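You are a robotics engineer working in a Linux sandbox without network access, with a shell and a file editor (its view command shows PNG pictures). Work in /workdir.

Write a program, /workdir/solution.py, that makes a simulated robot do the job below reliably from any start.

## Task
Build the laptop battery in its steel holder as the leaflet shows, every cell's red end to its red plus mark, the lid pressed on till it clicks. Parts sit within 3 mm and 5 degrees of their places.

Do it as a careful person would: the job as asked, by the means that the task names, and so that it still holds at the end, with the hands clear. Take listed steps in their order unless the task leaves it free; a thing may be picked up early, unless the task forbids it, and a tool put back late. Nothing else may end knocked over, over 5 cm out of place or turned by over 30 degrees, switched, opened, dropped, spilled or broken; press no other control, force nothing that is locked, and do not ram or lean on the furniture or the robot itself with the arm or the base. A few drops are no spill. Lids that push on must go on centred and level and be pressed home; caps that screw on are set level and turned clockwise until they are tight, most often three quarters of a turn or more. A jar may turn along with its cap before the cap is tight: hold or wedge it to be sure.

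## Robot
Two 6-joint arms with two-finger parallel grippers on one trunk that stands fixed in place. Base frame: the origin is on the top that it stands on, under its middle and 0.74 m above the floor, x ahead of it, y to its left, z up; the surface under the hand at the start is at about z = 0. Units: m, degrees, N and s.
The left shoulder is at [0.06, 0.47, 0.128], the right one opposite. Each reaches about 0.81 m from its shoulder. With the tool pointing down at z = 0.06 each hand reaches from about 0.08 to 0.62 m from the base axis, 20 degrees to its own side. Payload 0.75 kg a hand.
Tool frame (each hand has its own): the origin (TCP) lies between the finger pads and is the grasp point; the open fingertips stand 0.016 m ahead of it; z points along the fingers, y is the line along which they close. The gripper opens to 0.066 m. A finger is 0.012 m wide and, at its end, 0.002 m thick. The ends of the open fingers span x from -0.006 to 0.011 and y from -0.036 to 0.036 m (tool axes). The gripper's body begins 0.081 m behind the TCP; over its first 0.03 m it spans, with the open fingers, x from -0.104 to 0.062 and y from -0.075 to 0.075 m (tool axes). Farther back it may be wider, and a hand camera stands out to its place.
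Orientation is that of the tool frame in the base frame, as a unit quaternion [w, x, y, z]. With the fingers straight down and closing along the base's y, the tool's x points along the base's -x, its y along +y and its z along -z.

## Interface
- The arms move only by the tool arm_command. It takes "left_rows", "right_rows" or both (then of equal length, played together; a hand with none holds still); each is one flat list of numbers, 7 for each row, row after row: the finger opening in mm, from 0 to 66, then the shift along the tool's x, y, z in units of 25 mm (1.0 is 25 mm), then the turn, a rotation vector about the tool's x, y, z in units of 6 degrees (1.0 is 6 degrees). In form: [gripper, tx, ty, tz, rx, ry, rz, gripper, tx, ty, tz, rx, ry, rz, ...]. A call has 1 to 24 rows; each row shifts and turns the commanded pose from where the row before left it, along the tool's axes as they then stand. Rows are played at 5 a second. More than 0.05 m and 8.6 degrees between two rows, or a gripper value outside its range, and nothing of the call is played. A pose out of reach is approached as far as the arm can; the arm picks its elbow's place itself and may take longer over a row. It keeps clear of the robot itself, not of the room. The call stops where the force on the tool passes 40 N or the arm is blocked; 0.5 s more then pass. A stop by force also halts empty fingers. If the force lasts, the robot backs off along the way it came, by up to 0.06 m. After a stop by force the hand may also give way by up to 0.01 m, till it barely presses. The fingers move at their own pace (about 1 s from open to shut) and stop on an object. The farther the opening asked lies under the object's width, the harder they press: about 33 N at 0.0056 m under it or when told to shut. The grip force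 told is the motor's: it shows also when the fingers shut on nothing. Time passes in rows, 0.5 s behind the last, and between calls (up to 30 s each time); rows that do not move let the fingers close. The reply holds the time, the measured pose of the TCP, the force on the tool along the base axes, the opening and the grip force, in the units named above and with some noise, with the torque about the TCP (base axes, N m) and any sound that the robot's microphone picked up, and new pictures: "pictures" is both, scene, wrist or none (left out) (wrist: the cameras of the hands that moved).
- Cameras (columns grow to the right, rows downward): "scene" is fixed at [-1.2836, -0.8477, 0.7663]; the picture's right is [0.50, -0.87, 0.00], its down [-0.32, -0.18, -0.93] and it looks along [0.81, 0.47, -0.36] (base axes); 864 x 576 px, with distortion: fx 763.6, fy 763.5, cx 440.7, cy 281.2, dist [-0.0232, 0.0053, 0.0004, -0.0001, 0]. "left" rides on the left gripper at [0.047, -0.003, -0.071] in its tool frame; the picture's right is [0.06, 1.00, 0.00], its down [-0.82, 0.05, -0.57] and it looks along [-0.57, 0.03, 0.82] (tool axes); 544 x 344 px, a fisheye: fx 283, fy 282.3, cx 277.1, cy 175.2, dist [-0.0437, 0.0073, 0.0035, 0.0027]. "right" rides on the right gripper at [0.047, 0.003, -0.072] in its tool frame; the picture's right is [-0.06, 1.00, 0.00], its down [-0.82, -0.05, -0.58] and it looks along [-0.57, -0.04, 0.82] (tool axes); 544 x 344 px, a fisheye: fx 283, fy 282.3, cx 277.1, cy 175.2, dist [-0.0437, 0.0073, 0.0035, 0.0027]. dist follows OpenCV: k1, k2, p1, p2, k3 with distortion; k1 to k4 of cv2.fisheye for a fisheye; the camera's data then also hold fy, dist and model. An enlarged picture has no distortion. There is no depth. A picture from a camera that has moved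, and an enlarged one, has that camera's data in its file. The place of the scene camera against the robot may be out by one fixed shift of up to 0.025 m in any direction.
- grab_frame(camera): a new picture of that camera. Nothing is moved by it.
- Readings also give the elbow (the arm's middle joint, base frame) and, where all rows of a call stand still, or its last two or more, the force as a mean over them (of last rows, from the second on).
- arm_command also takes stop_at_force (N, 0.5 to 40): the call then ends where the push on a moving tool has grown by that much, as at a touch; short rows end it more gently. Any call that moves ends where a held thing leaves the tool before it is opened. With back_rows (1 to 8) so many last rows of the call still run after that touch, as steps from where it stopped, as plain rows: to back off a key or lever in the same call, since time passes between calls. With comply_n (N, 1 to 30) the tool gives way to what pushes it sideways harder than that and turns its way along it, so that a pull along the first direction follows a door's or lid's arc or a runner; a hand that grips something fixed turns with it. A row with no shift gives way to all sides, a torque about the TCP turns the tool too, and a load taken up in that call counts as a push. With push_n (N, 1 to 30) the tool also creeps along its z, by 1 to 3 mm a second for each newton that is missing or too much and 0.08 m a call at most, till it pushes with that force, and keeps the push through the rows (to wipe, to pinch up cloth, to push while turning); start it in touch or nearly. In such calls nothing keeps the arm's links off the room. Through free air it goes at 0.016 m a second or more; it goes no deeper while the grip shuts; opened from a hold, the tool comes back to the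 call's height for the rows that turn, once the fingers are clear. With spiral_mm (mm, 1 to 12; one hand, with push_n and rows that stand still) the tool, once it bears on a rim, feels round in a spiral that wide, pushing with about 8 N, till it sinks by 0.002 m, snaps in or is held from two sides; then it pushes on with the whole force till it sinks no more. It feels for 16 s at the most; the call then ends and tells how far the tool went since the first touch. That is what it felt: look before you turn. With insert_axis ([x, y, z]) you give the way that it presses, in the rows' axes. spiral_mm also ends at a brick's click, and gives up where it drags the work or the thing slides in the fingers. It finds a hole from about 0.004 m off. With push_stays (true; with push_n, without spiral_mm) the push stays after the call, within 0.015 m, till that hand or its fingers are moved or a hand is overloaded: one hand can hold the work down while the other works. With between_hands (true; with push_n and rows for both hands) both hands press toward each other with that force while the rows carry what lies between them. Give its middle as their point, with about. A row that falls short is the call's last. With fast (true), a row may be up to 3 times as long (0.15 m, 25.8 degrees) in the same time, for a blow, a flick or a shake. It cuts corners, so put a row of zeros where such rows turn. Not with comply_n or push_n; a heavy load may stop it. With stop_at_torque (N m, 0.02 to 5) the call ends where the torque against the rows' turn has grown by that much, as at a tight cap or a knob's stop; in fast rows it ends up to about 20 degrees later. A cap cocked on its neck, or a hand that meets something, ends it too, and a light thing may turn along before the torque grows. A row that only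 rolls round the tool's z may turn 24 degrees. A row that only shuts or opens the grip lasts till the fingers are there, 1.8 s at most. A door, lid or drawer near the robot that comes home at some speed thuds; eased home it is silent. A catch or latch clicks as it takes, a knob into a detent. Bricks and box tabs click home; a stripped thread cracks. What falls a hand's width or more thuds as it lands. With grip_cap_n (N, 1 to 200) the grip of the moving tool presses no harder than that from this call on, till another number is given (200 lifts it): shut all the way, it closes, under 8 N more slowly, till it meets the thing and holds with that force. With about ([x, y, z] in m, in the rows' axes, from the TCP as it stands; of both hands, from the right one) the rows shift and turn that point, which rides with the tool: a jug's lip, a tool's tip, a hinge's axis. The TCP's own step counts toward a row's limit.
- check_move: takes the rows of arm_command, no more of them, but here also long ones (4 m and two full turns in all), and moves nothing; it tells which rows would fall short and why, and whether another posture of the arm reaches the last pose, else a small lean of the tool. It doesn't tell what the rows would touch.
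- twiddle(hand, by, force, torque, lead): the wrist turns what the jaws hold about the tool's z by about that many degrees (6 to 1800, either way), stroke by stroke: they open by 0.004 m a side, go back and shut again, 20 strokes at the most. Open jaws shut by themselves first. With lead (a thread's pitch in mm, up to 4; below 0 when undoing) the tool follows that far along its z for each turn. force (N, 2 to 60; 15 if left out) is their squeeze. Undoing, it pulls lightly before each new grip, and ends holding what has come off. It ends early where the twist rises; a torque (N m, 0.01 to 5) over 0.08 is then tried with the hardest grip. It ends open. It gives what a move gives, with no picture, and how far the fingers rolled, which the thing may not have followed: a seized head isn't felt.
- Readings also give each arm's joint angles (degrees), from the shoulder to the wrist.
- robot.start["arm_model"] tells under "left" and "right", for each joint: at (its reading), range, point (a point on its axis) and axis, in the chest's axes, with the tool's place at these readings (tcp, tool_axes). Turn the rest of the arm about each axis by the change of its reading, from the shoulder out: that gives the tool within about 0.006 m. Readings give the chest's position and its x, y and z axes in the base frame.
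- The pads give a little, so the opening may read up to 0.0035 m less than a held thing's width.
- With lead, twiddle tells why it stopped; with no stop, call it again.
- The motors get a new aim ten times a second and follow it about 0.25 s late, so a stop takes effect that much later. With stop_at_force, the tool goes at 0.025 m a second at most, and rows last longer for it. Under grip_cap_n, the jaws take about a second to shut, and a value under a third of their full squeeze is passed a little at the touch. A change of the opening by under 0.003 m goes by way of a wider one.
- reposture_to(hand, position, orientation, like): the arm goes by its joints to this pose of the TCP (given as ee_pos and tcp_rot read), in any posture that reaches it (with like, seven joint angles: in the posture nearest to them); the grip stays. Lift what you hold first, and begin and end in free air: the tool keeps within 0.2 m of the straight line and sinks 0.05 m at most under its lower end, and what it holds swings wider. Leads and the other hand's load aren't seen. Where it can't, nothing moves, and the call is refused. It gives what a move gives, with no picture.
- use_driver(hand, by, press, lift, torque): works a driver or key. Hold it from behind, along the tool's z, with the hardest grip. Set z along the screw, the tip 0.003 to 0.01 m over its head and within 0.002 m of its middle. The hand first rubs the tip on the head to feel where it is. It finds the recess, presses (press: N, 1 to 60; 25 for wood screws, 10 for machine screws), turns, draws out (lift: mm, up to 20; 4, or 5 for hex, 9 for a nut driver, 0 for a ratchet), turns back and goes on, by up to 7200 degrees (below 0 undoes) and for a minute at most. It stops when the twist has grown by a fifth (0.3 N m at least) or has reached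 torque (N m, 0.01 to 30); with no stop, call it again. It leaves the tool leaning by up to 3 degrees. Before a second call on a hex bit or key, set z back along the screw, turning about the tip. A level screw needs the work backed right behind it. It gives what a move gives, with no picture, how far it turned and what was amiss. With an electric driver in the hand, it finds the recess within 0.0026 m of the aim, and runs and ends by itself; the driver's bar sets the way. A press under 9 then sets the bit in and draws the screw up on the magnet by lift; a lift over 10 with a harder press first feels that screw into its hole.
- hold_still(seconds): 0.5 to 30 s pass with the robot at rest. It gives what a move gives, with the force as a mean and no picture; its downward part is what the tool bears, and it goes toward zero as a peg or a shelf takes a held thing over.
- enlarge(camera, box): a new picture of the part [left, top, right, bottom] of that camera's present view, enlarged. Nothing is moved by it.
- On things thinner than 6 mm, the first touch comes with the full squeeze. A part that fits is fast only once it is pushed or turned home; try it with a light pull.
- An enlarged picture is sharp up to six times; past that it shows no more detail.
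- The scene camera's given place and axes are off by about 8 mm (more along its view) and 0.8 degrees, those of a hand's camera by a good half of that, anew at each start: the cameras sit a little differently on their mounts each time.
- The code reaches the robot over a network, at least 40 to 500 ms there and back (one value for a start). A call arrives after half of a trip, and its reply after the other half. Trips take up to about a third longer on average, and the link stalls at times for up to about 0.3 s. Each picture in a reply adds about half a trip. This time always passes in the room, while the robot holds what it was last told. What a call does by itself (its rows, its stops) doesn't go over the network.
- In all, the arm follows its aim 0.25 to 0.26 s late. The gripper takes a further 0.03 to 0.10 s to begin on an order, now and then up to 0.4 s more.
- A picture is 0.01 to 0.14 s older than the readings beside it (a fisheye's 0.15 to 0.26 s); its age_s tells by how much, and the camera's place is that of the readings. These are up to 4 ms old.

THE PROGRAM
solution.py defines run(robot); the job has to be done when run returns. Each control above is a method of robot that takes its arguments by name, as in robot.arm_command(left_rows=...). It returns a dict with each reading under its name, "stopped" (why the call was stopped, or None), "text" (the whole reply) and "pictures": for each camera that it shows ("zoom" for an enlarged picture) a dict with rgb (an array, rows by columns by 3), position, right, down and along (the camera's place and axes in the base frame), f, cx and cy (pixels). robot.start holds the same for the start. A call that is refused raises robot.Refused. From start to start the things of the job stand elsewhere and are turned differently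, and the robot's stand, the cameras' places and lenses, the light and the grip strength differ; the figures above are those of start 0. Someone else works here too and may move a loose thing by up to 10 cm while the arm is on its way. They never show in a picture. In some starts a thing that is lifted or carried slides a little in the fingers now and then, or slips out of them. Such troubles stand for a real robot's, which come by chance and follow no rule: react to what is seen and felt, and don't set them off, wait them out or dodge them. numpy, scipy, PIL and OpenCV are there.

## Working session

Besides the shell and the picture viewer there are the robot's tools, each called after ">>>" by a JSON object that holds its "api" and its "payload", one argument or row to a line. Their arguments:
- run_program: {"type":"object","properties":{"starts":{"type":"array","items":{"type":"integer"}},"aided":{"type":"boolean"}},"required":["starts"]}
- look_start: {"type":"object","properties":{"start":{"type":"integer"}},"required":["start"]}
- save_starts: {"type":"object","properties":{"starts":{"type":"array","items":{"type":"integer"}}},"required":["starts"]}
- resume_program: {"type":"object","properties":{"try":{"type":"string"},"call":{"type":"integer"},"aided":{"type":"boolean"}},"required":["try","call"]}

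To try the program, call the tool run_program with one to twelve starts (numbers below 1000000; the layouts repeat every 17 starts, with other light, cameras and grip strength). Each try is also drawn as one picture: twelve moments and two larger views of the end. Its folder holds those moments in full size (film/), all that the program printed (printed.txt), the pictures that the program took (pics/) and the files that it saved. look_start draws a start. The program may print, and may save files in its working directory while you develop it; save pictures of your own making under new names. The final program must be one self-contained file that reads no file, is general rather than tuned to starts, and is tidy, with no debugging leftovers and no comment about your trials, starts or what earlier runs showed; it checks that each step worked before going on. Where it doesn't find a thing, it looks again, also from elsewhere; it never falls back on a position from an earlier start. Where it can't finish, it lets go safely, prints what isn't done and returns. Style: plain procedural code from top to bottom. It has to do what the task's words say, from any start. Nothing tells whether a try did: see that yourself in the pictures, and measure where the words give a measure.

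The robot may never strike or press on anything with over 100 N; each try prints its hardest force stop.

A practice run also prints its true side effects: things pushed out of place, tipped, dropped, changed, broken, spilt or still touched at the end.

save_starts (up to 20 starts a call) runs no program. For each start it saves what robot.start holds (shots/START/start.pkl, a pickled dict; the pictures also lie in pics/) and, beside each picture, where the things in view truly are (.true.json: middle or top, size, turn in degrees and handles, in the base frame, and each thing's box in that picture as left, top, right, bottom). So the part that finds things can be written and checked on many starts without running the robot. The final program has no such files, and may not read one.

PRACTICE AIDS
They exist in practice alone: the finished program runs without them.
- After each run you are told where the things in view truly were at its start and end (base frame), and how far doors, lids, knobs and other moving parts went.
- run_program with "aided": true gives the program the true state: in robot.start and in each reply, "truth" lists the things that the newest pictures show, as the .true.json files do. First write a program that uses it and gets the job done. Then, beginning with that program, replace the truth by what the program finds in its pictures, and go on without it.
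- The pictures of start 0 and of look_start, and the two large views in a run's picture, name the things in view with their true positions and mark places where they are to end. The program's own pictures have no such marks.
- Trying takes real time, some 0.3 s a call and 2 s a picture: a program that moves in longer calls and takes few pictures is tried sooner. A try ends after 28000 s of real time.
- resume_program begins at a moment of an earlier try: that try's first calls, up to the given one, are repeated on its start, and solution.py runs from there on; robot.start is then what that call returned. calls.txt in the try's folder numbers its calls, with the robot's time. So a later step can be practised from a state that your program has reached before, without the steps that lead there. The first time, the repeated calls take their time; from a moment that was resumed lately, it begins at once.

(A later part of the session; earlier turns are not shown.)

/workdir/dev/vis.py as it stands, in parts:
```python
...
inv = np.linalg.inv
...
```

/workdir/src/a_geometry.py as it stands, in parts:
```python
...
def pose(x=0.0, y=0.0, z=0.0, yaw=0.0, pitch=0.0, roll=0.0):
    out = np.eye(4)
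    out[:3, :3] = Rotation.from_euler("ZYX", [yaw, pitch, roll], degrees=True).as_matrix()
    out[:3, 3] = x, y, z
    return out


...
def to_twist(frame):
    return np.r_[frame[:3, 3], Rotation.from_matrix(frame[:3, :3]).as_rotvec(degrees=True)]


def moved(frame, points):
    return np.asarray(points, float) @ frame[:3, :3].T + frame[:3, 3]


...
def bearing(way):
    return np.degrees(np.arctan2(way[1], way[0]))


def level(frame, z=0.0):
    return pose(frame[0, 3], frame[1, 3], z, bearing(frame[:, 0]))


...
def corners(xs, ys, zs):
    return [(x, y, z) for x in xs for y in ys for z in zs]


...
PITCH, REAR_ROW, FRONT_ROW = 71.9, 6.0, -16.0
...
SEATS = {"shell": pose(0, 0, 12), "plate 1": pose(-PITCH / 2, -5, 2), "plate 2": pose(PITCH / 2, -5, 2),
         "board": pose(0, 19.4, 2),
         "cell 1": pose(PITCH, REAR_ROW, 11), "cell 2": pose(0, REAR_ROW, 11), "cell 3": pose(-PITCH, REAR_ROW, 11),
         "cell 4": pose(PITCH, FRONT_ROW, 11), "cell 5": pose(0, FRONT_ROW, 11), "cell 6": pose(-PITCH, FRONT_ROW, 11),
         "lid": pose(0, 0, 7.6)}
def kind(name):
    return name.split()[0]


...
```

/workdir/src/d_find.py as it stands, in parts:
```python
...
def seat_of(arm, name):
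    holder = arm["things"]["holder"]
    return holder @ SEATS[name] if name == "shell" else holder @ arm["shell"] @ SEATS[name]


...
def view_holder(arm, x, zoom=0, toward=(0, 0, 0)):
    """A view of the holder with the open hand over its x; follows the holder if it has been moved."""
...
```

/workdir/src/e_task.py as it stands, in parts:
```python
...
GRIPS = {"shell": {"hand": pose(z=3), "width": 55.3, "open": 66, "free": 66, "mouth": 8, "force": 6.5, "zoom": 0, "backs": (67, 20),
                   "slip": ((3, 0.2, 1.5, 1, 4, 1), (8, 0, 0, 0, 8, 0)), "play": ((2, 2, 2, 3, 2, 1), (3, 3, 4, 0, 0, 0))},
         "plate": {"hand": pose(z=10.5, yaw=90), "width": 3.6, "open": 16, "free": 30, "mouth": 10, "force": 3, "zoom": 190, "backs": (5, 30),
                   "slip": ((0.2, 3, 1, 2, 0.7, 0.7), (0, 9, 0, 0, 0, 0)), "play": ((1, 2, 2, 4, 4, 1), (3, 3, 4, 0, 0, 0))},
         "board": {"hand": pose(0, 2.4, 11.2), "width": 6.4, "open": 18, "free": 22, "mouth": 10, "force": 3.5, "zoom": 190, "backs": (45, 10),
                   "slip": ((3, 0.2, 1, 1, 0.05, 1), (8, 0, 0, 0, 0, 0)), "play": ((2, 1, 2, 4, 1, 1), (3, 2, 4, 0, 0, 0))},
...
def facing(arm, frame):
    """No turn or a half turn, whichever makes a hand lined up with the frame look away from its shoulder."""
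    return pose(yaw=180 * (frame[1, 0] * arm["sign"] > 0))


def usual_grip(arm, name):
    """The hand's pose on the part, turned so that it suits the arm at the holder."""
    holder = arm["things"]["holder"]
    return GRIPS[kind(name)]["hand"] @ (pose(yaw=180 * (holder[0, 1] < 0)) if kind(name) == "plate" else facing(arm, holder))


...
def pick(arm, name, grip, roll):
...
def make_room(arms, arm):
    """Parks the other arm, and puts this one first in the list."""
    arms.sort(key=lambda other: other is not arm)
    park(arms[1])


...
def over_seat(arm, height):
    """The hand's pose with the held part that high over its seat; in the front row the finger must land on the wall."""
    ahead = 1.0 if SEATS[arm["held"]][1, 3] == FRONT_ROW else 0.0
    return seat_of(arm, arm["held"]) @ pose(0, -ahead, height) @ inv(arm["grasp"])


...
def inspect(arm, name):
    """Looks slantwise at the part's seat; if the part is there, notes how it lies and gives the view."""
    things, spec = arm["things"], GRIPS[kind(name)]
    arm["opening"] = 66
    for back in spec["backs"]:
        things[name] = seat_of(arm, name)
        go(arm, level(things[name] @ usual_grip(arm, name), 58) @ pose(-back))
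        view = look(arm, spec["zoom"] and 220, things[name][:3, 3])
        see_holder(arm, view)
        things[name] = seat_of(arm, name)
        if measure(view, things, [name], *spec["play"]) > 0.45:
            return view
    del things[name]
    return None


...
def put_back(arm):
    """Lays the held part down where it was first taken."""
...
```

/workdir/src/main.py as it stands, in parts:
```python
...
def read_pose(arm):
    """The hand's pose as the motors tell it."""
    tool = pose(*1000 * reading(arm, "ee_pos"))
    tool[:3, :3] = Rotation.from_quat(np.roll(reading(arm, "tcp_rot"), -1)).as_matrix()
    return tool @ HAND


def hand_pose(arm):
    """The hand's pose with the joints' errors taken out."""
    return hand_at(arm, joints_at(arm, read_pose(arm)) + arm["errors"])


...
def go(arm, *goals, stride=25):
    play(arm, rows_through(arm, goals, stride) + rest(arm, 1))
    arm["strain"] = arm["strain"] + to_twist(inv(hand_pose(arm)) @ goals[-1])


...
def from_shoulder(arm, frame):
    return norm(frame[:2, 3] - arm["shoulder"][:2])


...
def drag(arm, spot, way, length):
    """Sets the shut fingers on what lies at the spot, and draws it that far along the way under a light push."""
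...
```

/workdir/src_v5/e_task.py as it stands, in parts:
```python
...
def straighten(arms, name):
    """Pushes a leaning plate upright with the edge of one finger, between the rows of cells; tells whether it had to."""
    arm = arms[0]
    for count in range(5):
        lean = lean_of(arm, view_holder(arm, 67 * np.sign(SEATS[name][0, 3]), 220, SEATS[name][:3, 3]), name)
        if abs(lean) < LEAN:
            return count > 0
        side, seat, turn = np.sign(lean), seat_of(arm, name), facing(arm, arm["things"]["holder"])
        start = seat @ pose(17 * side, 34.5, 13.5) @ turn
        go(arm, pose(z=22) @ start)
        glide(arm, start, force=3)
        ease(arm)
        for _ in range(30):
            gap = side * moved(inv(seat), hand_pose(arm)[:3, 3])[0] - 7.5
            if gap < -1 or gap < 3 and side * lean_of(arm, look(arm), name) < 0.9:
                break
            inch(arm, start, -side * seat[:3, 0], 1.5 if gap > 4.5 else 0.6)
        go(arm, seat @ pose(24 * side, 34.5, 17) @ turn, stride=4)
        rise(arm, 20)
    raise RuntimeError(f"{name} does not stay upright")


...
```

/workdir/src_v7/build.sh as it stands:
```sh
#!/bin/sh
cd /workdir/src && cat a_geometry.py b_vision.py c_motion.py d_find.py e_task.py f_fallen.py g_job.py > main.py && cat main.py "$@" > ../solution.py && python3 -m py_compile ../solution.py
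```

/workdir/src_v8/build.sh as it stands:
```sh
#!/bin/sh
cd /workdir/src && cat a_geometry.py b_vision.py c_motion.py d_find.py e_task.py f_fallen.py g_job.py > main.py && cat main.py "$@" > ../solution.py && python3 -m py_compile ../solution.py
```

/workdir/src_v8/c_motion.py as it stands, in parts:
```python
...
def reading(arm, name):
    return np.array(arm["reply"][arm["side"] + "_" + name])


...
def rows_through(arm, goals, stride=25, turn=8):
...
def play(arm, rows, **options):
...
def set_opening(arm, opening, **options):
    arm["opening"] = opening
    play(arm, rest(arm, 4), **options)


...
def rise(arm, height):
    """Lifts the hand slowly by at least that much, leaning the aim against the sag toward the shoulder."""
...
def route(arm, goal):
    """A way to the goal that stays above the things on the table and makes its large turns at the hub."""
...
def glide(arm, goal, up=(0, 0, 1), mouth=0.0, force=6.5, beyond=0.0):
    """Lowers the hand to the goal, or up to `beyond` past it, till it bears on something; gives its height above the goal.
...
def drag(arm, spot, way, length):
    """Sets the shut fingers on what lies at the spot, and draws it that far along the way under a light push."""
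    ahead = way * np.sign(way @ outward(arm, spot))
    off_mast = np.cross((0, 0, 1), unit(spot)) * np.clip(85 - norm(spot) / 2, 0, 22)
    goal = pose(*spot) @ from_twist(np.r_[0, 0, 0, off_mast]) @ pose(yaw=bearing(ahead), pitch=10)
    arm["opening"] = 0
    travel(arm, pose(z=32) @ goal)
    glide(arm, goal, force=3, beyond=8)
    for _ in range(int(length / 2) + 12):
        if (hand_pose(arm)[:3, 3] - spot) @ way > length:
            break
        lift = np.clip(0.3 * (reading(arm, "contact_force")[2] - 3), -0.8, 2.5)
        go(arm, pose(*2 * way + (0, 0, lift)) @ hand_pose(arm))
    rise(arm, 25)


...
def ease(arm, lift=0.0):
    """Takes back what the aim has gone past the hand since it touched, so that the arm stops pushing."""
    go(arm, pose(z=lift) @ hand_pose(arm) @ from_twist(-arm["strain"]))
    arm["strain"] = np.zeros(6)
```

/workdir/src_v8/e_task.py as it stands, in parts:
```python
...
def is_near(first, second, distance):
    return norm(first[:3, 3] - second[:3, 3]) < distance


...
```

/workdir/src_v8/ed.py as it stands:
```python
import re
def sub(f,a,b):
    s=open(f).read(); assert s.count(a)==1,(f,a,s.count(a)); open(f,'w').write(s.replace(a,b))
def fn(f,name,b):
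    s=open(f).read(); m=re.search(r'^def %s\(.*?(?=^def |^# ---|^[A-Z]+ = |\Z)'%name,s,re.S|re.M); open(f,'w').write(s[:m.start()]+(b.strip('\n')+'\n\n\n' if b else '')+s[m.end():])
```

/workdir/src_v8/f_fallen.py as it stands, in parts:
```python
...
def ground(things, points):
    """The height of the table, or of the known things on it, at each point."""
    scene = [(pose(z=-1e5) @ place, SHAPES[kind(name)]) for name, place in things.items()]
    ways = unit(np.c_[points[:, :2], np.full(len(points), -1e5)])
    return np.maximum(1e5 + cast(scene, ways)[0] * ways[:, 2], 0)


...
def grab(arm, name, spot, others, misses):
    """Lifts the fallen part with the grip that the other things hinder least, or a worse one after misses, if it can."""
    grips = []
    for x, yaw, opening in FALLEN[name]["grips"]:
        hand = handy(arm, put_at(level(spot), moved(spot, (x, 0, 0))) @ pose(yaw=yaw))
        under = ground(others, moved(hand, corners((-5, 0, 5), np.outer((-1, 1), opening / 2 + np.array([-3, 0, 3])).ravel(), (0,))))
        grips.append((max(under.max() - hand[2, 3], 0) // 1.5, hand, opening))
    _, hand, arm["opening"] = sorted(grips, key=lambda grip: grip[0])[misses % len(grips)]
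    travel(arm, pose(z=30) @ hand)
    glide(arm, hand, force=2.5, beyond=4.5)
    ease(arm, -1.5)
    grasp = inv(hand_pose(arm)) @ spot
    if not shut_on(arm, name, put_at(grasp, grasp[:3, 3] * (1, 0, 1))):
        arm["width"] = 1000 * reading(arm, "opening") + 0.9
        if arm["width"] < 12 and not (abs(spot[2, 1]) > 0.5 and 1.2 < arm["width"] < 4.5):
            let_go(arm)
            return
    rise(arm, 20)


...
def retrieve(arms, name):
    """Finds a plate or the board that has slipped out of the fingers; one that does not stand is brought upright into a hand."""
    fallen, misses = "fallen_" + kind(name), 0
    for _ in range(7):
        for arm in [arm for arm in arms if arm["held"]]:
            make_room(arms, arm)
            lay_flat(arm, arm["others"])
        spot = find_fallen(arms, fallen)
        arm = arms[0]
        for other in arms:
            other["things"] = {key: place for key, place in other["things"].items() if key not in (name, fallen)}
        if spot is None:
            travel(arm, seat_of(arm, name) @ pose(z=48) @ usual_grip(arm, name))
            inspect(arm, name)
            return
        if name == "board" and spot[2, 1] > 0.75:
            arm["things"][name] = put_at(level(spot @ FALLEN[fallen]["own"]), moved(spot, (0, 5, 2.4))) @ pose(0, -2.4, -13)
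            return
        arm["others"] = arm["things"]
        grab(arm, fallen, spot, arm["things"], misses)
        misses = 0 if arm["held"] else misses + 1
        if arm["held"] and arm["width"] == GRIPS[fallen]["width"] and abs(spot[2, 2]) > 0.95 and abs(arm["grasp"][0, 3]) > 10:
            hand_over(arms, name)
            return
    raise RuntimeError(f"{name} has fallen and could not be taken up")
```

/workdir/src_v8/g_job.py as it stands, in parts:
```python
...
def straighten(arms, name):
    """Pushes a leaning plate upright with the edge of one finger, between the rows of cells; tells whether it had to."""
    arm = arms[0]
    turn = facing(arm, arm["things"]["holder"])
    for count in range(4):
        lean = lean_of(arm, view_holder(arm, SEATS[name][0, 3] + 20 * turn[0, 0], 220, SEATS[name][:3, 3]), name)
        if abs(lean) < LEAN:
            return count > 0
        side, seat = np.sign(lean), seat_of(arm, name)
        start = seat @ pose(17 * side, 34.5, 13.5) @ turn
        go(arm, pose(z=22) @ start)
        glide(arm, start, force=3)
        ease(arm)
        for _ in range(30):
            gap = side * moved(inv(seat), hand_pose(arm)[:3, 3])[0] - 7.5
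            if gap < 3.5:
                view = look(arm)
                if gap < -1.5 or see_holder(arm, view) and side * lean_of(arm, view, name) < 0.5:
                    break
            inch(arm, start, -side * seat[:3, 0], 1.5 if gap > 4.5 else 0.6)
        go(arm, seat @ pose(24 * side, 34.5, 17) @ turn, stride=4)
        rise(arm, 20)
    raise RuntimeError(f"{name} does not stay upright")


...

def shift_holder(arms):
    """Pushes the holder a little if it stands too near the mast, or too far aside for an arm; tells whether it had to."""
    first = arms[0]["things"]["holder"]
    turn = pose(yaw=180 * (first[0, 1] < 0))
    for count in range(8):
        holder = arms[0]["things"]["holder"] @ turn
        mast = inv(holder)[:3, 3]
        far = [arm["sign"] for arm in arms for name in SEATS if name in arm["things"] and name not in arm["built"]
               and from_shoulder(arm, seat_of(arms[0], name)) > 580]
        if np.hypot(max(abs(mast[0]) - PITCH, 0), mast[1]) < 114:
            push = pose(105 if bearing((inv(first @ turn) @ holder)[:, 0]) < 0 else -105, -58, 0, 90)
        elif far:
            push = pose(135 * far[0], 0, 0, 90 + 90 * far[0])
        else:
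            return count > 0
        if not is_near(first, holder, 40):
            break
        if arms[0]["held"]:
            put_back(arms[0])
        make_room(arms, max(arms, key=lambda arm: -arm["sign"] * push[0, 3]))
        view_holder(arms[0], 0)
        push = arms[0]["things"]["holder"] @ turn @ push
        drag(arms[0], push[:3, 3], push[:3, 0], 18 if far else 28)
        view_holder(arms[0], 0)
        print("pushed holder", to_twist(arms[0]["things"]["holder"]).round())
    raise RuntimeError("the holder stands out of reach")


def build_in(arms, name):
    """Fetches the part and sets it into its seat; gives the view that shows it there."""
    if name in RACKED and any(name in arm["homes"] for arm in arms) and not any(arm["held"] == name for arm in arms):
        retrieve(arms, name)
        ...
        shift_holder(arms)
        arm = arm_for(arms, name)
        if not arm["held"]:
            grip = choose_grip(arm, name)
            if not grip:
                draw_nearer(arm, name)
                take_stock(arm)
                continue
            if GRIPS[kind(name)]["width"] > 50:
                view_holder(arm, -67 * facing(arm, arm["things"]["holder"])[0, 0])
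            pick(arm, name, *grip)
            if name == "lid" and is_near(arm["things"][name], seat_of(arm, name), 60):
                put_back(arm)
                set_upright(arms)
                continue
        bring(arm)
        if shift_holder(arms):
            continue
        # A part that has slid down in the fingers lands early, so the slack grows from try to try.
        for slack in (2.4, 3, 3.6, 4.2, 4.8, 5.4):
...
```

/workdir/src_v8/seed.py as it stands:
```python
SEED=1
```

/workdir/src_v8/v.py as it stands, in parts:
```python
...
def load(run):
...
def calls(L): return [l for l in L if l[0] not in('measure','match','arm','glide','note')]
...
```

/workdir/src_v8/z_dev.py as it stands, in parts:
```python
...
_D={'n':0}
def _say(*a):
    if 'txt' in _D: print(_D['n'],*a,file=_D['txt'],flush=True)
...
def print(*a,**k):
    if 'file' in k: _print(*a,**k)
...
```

```bash
cd /workdir/src; python3 - <<'E'
from ed import *
# D: plates are inspected from the side
sub('e_task.py','''"backs": (5, 30),
                   "slip": ((0.2, 3, 1, 2, 0.7, 0.7), (0, 9, 0, 0, 0, 0)), "play": ((1, 2, 2, 4, 4, 1), (3, 3, 4, 0, 0, 0))},''','''"backs": (15, 35),
                   "slip": ((0.2, 3, 1, 2, 0.7, 0.7), (0, 9, 0, 0, 0, 0)), "play": ((0.5, 2, 2, 8, 4, 1), (2, 3, 5, 16, 0, 0))},''')
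sub('e_task.py','''    arm["opening"] = 66
    for back in spec["backs"]:
        things[name] = seat_of(arm, name)
        go(arm, level(things[name] @ usual_grip(arm, name), 58) @ pose(-back))''','''    arm["opening"], aside = 66, pose(y=65 * arm["sign"] * (kind(name) == "plate"))
    for back in spec["backs"]:
        things[name] = seat_of(arm, name)
        go(arm, aside @ level(things[name] @ usual_grip(arm, name), 58) @ pose(-back))''')
# E
sub('g_job.py','''    arm = arms[0]
    turn = facing(arm, arm["things"]["holder"])
    for count in range(4):
        lean = lean_of''','''    for count in range(5):
        arm = arms[0]
        turn = facing(arm, arm["things"]["holder"])
        lean = lean_of''')
sub('g_job.py','''13.5) @ turn
''','''13.5) @ turn
        if from_shoulder(arm, start) > 570:
            make_room(arms, arms[1])
            continue
''')
# F
sub('f_fallen.py','''        if arm["width"] < 12 and not (abs(spot[2, 1]) > 0.5 and 1.2 < arm["width"] < 4.5):
''','''        alone = ground(others, moved(hand_pose(arm), corners((-7, 0, 7), range(-9, 10), (0,)))).max() < hand_pose(arm)[2, 3] + 3
        if arm["width"] < 1.2 or not (alone or arm["width"] > 12 or abs(spot[2, 1]) > 0.5 and arm["width"] < 4.5):
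''')
# I
sub('g_job.py','''            if GRIPS[kind(name)]["width"] > 50:
                view_holder(arm, -67 * facing(arm, arm["things"]["holder"])[0, 0])
            pick(arm, name, *grip)
            if name == "lid" and is_near(arm["things"][name], seat_of(arm, name), 60):''','''            on_holder = is_near(arm["things"][name], seat_of(arm, name), 60)
            if GRIPS[kind(name)]["width"] > 50 and not on_holder:
                view_holder(arm, -67 * facing(arm, arm["things"]["holder"])[0, 0])
            pick(arm, name, *grip)
            if name == "lid" and on_holder:''')
# B
fn('g_job.py','shift_holder','''
def shift_holder(arms):
    """Pushes the holder a little if it stands too near the mast, or too far aside for an arm; tells whether it had to."""
    first, built = arms[0]["things"]["holder"], arms[0]["built"]
    turn, leeway = pose(yaw=180 * (first[0, 1] < 0)), 14 * bool(built)
    for count in range(8):
        holder = arms[0]["things"]["holder"] @ turn
        mast = inv(holder)[:3, 3]
        far = [arm["sign"] for arm in arms for name in SEATS if name in arm["things"] and name not in built
               and from_shoulder(arm, seat_of(arms[0], name)) > 574 + leeway]
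        if np.hypot(max(abs(mast[0]) - PITCH, 0), mast[1]) < 114 - leeway:
            end = 1 if bearing((inv(first @ turn) @ holder)[:, 0]) < mast[0] / 5 else -1
            push = pose(105 * end, -58, 0, 90)
            if not built and norm(push[:3, 3] - mast) < 95:  # no room at the front edge: from inside the rear corner
                push = pose(100 * end, 18, 12, 90)
        elif far:
            push = pose(135 * far[0], 0, 0, 90 + 90 * far[0])
        else:
            return count > 0
        if not is_near(first, holder, 42):
            break
        if arms[0]["held"]:
            put_back(arms[0])
        make_room(arms, max(arms, key=lambda arm: arm["sign"] * (holder @ push)[1, 3]))
        view_holder(arms[0], 0)
        push = arms[0]["things"]["holder"] @ turn @ push
        drag(arms[0], push[:3, 3], push[:3, 0], 18 if far else 24)
        view_holder(arms[0], 0)
        print("pushed holder", to_twist(arms[0]["things"]["holder"]).round())
    raise RuntimeError("the holder stands out of reach")
''')
E
cat > e17.py <<'E'
def _run(robot):
    global build_in
    old=build_in
    def build_in(arms,name):
        if name=='cell 2': raise ValueError('enough')
        return old(arms,name)
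    _job_run(robot)
E
sed -i '1i _job_run=_run' e17.py; ./build.sh z_dev.py e17.py; python3 -W ignore rc.py 43:70 15
```

```text
31.5
15 31.5 s arm_command
```

```bash
cd /workdir/src; python3 - <<'E'
from ed import *
sub('e17.py','''    _job_run(robot)''','''    if len(robot.start.get('pictures',{}))<2: robot.start=robot.arm_command(left_rows=[66,0,0,0,0,0,0]*2,right_rows=[66,0,0,0,0,0,0]*2,pictures='wrist')
    _job_run(robot)''')
sub('e17.py',"'cell 2'","'board'")
E
./build.sh z_dev.py e17.py
```

```text
(no output)
```

>>> {"api": "resume_program", "payload": {
  "try": "043_start70",
  "call": 15,
  "aided": true
}}

```text
start 70: the program ran to its end; ended at 1223 s after 879 calls; force stops 0; side effects: none; picture: runs/044_start70/film.png
truly, at the start (base frame, m): steel battery holder middle [0.138, 0.007, 0.009], turned -99.0 degrees; lower battery shell middle [-0.004, -0.28, 0.006], turned -93.0 degrees; contact plate middle [0.185, -0.191, 0.014], turned -88.0 degrees; contact plate middle [0.187, -0.231, 0.014], turned -88.0 degrees; protection board middle [0.193, -0.319, 0.013], turned -88.0 degrees; lithium cell middle [0.091, 0.339, 0.014], turned -6.0 degrees; lithium cell middle [0.085, 0.289, 0.014], turned 174.0 degrees; lithium cell middle [0.08, 0.239, 0.014], turned -6.0 degrees; lithium cell middle [0.19, 0.328, 0.014], turned -6.0 degrees; lithium cell middle [0.185, 0.278, 0.014], turned -6.0 degrees; lithium cell middle [0.179, 0.228, 0.014], turned 174.0 degrees; battery lid middle [0.084, -0.275, 0.007], turned -89.0 degrees; leaflet middle [0.355, -0.067, 0.133], turned -87.0 degrees; cell rack middle [0.135, 0.284, 0.004], turned -96.0 degrees; slotted parts rack middle [0.189, -0.279, 0.007], turned -88.0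 degrees
truly, at the end (base frame, m): steel battery holder middle [0.12, 0.043, 0.009], turned -95.0 degrees; lower battery shell middle [0.119, 0.043, 0.018], turned -95.0 degrees; contact plate middle [0.117, 0.079, 0.023], turned -95.0 degrees; contact plate middle [0.11, 0.008, 0.023], turned -95.0 degrees; protection board middle [0.193, -0.324, 0.013], turned -88.0 degrees; lithium cell middle [0.091, 0.339, 0.014], turned -6.0 degrees; lithium cell middle [0.085, 0.289, 0.014], turned 174.0 degrees; lithium cell middle [0.08, 0.239, 0.014], turned -6.0 degrees; lithium cell middle [0.19, 0.328, 0.014], turned -6.0 degrees; lithium cell middle [0.185, 0.278, 0.014], turned -6.0 degrees; lithium cell middle [0.179, 0.228, 0.014], turned 174.0 degrees; battery lid middle [0.084, -0.275, 0.007], turned -89.0 degrees; cell rack middle [0.135, 0.284, 0.004], turned -96.0 degrees; slotted parts rack middle [0.188, -0.285, 0.007], turned -88.0 degrees; leaflet middle [0.383, -0.074, 0.133], turned -86.0 degrees
CRASH
```

```bash
cd /workdir/src; cat > ev.sh <<'E'
for d in ../runs/0$1_start${2:-*}; do echo == $d; grep "PRINT\|REFUSED\|== pick\|Error" $d/dev.txt | grep -v "${4:- lean \|held\|drag}" | sed 's/PRINT //; s/\.0\b//g; s/  */ /g' | cut -c1-110 | head -${3:-60}; done
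E
sh ev.sh 44; cat > lf.py <<'E'
from v import *
for d in sorted(sum([glob.glob('../runs/0%s_*'%a) for a in sys.argv[2:]],[])):
    run='%d:%s'%(int(d[8:11]),d.split('start')[1]); C=calls(load(run)); last=None
    for i,(t,k,r) in enumerate(C):
        o=[1000*np.array(x['centre']) for x in r.get('truth',[]) if sys.argv[1] in x['name']]
        if o:
            if last is not None and norm(o[0]-last)>1.5:
                s='left' if 'left_rows' in k else 'right'; f=lambda r:to_twist(level(read_pose(dict(side=s,reply=r)),read_pose(dict(side=s,reply=r))[2,3]))[[0,1,2,5]].round()
                print(run,i,s,(o[0]-last).round(),f(prev),'->',f(r))
            last=o[0]
        if 'left_ee_pos' in r: prev=r
E
python3 -W ignore lf.py leaflet 44 43 41
```

```text
== ../runs/044_start70
108 pushed holder [ 96. 57. -0. 0. 0. -106.] | 
158 pushed holder [ 98. 56. -0. -0. -0. -105.] | 
208 pushed holder [ 100. 55. -0. -0. -0. -104.] | 
257 pushed holder [ 101. 54. 0. 0. 0. -103.] | 
307 pushed holder [ 103. 54. -0. 0. 0. -102.] | 
357 pushed holder [ 105. 53. -0. -0. 0. -101.] | 
407 pushed holder [ 107. 52. 0. 0. 0. -100.] | 
456 pushed holder [109. 51. -0. -0. -0. -99.] | 
456 trouble the holder stands out of reach | 
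506 pushed holder [111. 51. -0. -0. -0. -98.] | 
555 pushed holder [113. 50. -0. -0. -0. -97.] | 
604 pushed holder [115. 50. -0. -0. -0. -96.] | 
654 pushed holder [117. 50. -0. -0. -0. -95.] | 
703 pushed holder [118. 49. -0. -0. -0. -94.] | 
716 == pick shell right roll 0 d=202 t= 1017.8
768 shell seated [-0.9 -0.4 -0.1 0.8 -0.1 0. ] 0.5 | (-1,-1,z18,t0)
768 == pick plate 1 right roll 0 d=313 t= 1086.6
825 plate 1 seated [-0.1 -0.1 0.4 -0.3 -0.9 -0. ] 0.6 | (-1,-1,z23,t0)
825 == pick plate 2 right roll 0 d=278 t= 1156.6
879 plate 2 seated [-0. -0.2 0. 0.9 -0.2 -0. ] 0.3 | (-0,-2,z23,t0)
 if name=='board': raise ValueError('enough')
ValueError: enough
44:70 601 right [27. -7.  0.] [125. -69.  10.  -2.] -> [163. -72.  35.  -6.]
```

```bash
cd /workdir/src; cat ht.py; grep glide ../runs/044_start70/dev.txt | awk '$1>555 && $1<605'; python3 -W ignore ht.py 44:70 $(grep glide ../runs/044_start70/dev.txt | awk '$1>555 && $1<605 {print $1}')
```

```text
from v import *
for a in sys.argv[1:]:
    if ':' in a: run=a; L=load(run); C=calls(L); continue
    g=[k for t,k,r in L if t=='glide' and k['n']==int(a)][0]; s=g['arm']['side']; o='left' if s=='right' else 'right'
    print(run,a)
    for n in range(g['n0'],g['n']+3):
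        r=C[n][2]; arm=dict(g['arm'],reply=r)
        print(n,to_twist(inv(g['goal'])@hand_pose(arm))[:3].round(1),r[s+'_contact_force'],r[s+'_joint angles'][1:6:2],'|',r[o+'_contact_force'],r[o+'_ee_pos'])
576 glide 17 steps h=3.1 [-2.3  0.   2.2 -0.1  0.6  0.1] [ 1.7 -1.1  4.8]
44:70 576
559 [-13.7   2.9  30.2] [0.2, -0.2, 1.1] [21.5, 100.3, 68.1] | [0.3, -0.1, 0.0] [0.2232, 0.3369, 0.198]
560 [-13.5   2.4  26.1] [0.4, 0.1, 1.0] [22.0, 100.5, 67.9] | [0.4, 0.5, -0.5] [0.2232, 0.3369, 0.198]
561 [-12.1   2.6  23.7] [0.4, 0.7, 0.8] [22.4, 100.5, 67.5] | [-0.3, 0.0, -0.8] [0.2232, 0.3369, 0.198]
562 [-11.4   2.6  21.2] [0.4, 0.2, 1.4] [22.6, 100.7, 67.1] | [0.1, -0.2, 0.2] [0.2232, 0.3369, 0.198]
563 [-10.9   1.7  19.5] [0.4, 1.4, 1.6] [22.7, 100.9, 66.9] | [0.0, 0.7, 0.0] [0.2232, 0.3369, 0.198]
564 [-9.8  1.7 17.2] [0.1, -0.7, 0.5] [23.1, 101.0, 66.7] | [0.0, -0.3, 0.2] [0.2232, 0.3369, 0.198]
565 [-8.9  1.7 15.6] [0.4, 1.2, 0.8] [23.3, 101.0, 66.5] | [0.4, 0.2, -0.1] [0.2232, 0.3369, 0.198]
566 [-8.1  1.3 13.9] [0.8, 0.1, 0.2] [23.5, 101.0, 66.4] | [-0.2, 0.0, -0.1] [0.2232, 0.3369, 0.198]
567 [-7.4  1.8 12.4] [0.0, -0.2, -0.3] [23.7, 101.0, 66.1] | [-0.2, 0.6, -0.2] [0.2232, 0.3369, 0.198]
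568 [-6.8  1.7 11.4] [0.2, 0.5, 1.3] [23.9, 101.1, 66.0] | [0.4, 0.3, 0.3] [0.2232, 0.3369, 0.198]
569 [-6.2  1.7 10.4] [0.6, -0.2, 0.7] [23.9, 101.2, 65.6] | [-1.0, 0.3, -0.4] [0.2232, 0.3369, 0.198]
570 [-5.6  1.5  9.3] [0.2, -0.4, 1.2] [24.0, 101.3, 65.5] | [-0.9, 0.4, 0.3] [0.2232, 0.3369, 0.198]
571 [-5.   1.1  8.3] [0.7, 1.4, 1.0] [24.1, 101.4, 65.4] | [-0.3, -0.6, 0.1] [0.2232, 0.3369, 0.198]
572 [-4.2  0.3  6.5] [0.1, 0.8, 0.7] [24.3, 101.7, 65.0] | [-0.4, -0.8, 0.4] [0.2232, 0.3369, 0.198]
573 [-3.7 -0.3  4.7] [-0.1, 0.2, 0.8] [24.5, 101.7, 65.0] | [0.1, 1.0, -0.3] [0.2232, 0.3369, 0.198]
574 [-2.8 -0.4  3.2] [0.4, 0.0, 1.4] [24.7, 101.7, 64.8] | [-1.2, -0.5, -0.2] [0.2232, 0.3369, 0.198]
575 [-2.3 -0.2  2.4] [0.1, -0.9, 2.7] [24.8, 101.7, 64.7] | [-0.6, 1.1, 0.7] [0.2232, 0.3369, 0.198]
576 [-2.3  0.   2.2] [1.7, -1.1, 4.8] [24.9, 101.7, 64.7] | [-0.6, -0.5, -0.4] [0.2232, 0.3369, 0.198]
577 [-2.4 -0.   2.2] [-0.7, -3.0, 5.5] [24.9, 101.7, 64.8] | [-0.2, -0.1, -1.3] [0.2232, 0.3369, 0.198]
578 [-2.4  0.   2.2] [-0.5, -0.5, 2.0] [24.9, 101.7, 64.8] | [-0.3, 0.7, 0.1] [0.2232, 0.3369, 0.198]
```

```bash
cd /workdir/src; cat > dg.py <<'E'
from v import *
for a in sys.argv[1:]:
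    if ':' in a: run=a; L=load(run); C=calls(L); continue
    g=[k for t,k,r in L if t=='glide' and k['n']>=int(a)][0]; s=g['arm']['side']; print(run,g['goal'][:3,3])
    for n in range(g['n'],g['n']+28,2):
        r=C[n][2]
        if s+'_ee_pos' in r: arm=dict(g['arm'],reply=r); print(n,(hand_pose(arm)-g['goal'])[:3,3].round(1),r[s+'_contact_force'],[(x['centre'][:2],x['yaw']) for x in r['truth'] if 'holder' in x['name']])
E
python3 -W ignore dg.py 44:70 576 43:63 300
```

```text
44:70 [119.02 -51.05  12.  ]
576 [-1.  -0.2  3.1] [1.7, -1.1, 4.8] [([0.114, 0.045], -98.0)]
578 [-1.1 -0.1  3.1] [-0.5, -0.5, 2.0] [([0.114, 0.045], -98.0)]
580 [-1.1 -0.1  3.2] [-2.2, -1.1, 2.9] [([0.114, 0.045], -98.0)]
582 [ 1.5 -1.4  3.5] [-2.5, -1.9, 2.3] [([0.114, 0.045], -98.0)]
584 [ 1.9 -1.6  3.6] [-4.6, -0.3, 1.1] [([0.114, 0.045], -98.0)]
586 [ 2.  -1.7  3.5] [-6.2, 0.0, 3.5] [([0.114, 0.045], -98.0)]
588 [ 1.9 -1.7  3.6] [-7.7, -0.4, 3.3] [([0.114, 0.045], -98.0)]
590 [ 1.9 -1.8  3.6] [-10.0, -1.2, 2.3] [([0.114, 0.045], -98.0)]
592 [ 1.9 -1.7  3.8] [-10.1, -2.5, 3.0] [([0.114, 0.045], -98.0)]
594 [ 1.8 -1.8  3.7] [-12.4, 0.3, 2.8] [([0.114, 0.045], -98.0)]
596 [ 1.8 -1.7  3.9] [-13.4, 0.2, 2.7] [([0.114, 0.045], -98.0)]
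598 [ 2.2 -1.8  4.2] [-13.4, -0.6, 2.8] [([0.114, 0.044], -98.0)]
600 [ 4.2 -2.7  4.9] [-14.2, -1.7, 5.2] [([0.115, 0.044], -98.0)]
602 [  31.3 -103.8   64.7] [-0.4, -0.8, -0.9] [([0.116, 0.044], -97.0)]
43:63 [ 14.88 -64.23   0.19]
310 [-0.1 -0.   1.3] [0.3, -2.7, 6.5] [([0.09, 0.027], -99.0)]
312 [-0.2  0.   1.3] [-1.2, 2.3, 3.2] [([0.09, 0.027], -99.0)]
314 [-0.1  0.1  1.2] [-2.4, 3.2, 3.1] [([0.09, 0.027], -99.0)]
316 [ 0.9 -1.   1. ] [-3.9, 3.6, 2.2] [([0.09, 0.027], -99.0)]
318 [ 0.8 -1.1  1.2] [-4.6, 1.3, 2.7] [([0.09, 0.027], -99.0)]
320 [ 0.7 -1.1  1.2] [-6.3, 4.0, 2.2] [([0.09, 0.027], -99.0)]
322 [ 0.6 -0.9  1.4] [-9.0, 5.1, 2.2] [([0.09, 0.027], -99.0)]
324 [ 0.5 -0.9  1.4] [-10.9, 4.7, 3.6] [([0.09, 0.027], -99.0)]
326 [ 0.8 -1.5  1.4] [-11.9, 6.2, 3.0] [([0.09, 0.027], -99.0)]
328 [ 2.2 -2.4  1.5] [-13.3, 4.5, 3.0] [([0.091, 0.027], -98.0)]
330 [ 3.6 -3.3  1.6] [-14.6, 3.7, 2.8] [([0.092, 0.027], -98.0)]
332 [ 7.  -4.6  2.1] [-15.3, 1.7, 2.9] [([0.094, 0.026], -97.0)]
334 [10.4 -6.   2.2] [-16.8, 0.8, 4.9] [([0.095, 0.026], -96.0)]
336 [14.4 -7.1  1.9] [-14.6, 0.8, 3.1] [([0.097, 0.026], -95.0)]
```

```bash
cd /workdir/src; python3 - <<'E'
from ed import *
sub('c_motion.py','''    for _ in range(int(length / 2) + 12):
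        if (hand_pose(arm)[:3, 3] - spot) @ way > length:''','''    for _ in range(int(length / 2) + 30):
        if (hand_pose(arm)[:3, 3] - spot) @ way > length or reading(arm, "contact_force") @ way < -22:''')
sub('c_motion.py','''@ hand_pose(arm))
    rise(arm, 25)''','''@ hand_pose(arm))
    ease(arm)
    rise(arm, 25)''')
sub('g_job.py','18 if far else 24)','18)')
E
cat > e18.py <<'E'
_D['max']=2100
def _drop(arm,name,rng):
    u=rng.random(); goals=route(arm,over_seat(arm,48))
    rows=rows_through(arm,goals); k=rng.integers(1,len(rows))
    play(arm,rows[:k])
    _say('PRINT induced drop',name,k,len(rows),hand_pose(arm)[:3,3]); set_opening(arm,min(66,arm['width']+12)); arm['held']=None
    raise RuntimeError('induced')
_job_run=_run
def _run(robot):
    global bring, lower
    rng=np.random.default_rng(SEED+int(1e7*robot.start['left_ee_pos'][0])+int(robot.start['pictures']['left']['rgb'].sum()))
    todo={rng.choice(DROPS)}; skew={rng.choice(['plate 1','plate 2','',''])}; old=bring; oldl=lower
    def bring(arm):
        if arm['held'] in todo: todo.remove(arm['held']); _drop(arm,arm['held'],rng)
        old(arm)
    def lower(arm,slack):
        if arm['held'] in skew:
            skew.clear(); go(arm,over_seat(arm,27)); y=rng.choice([-4,4]); _say('PRINT induced skew',y)
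            glide(arm,over_seat(arm,0)@pose(y),mouth=10,force=3); return True
        return oldl(arm,slack)
    _job_run(robot)
E
cat seed.py; echo "SEED=45; DROPS=['shell','lid','shell','lid','cell 2','cell 5']" > seed.py; ./build.sh z_dev.py seed.py e18.py
```

```text
SEED=1
```

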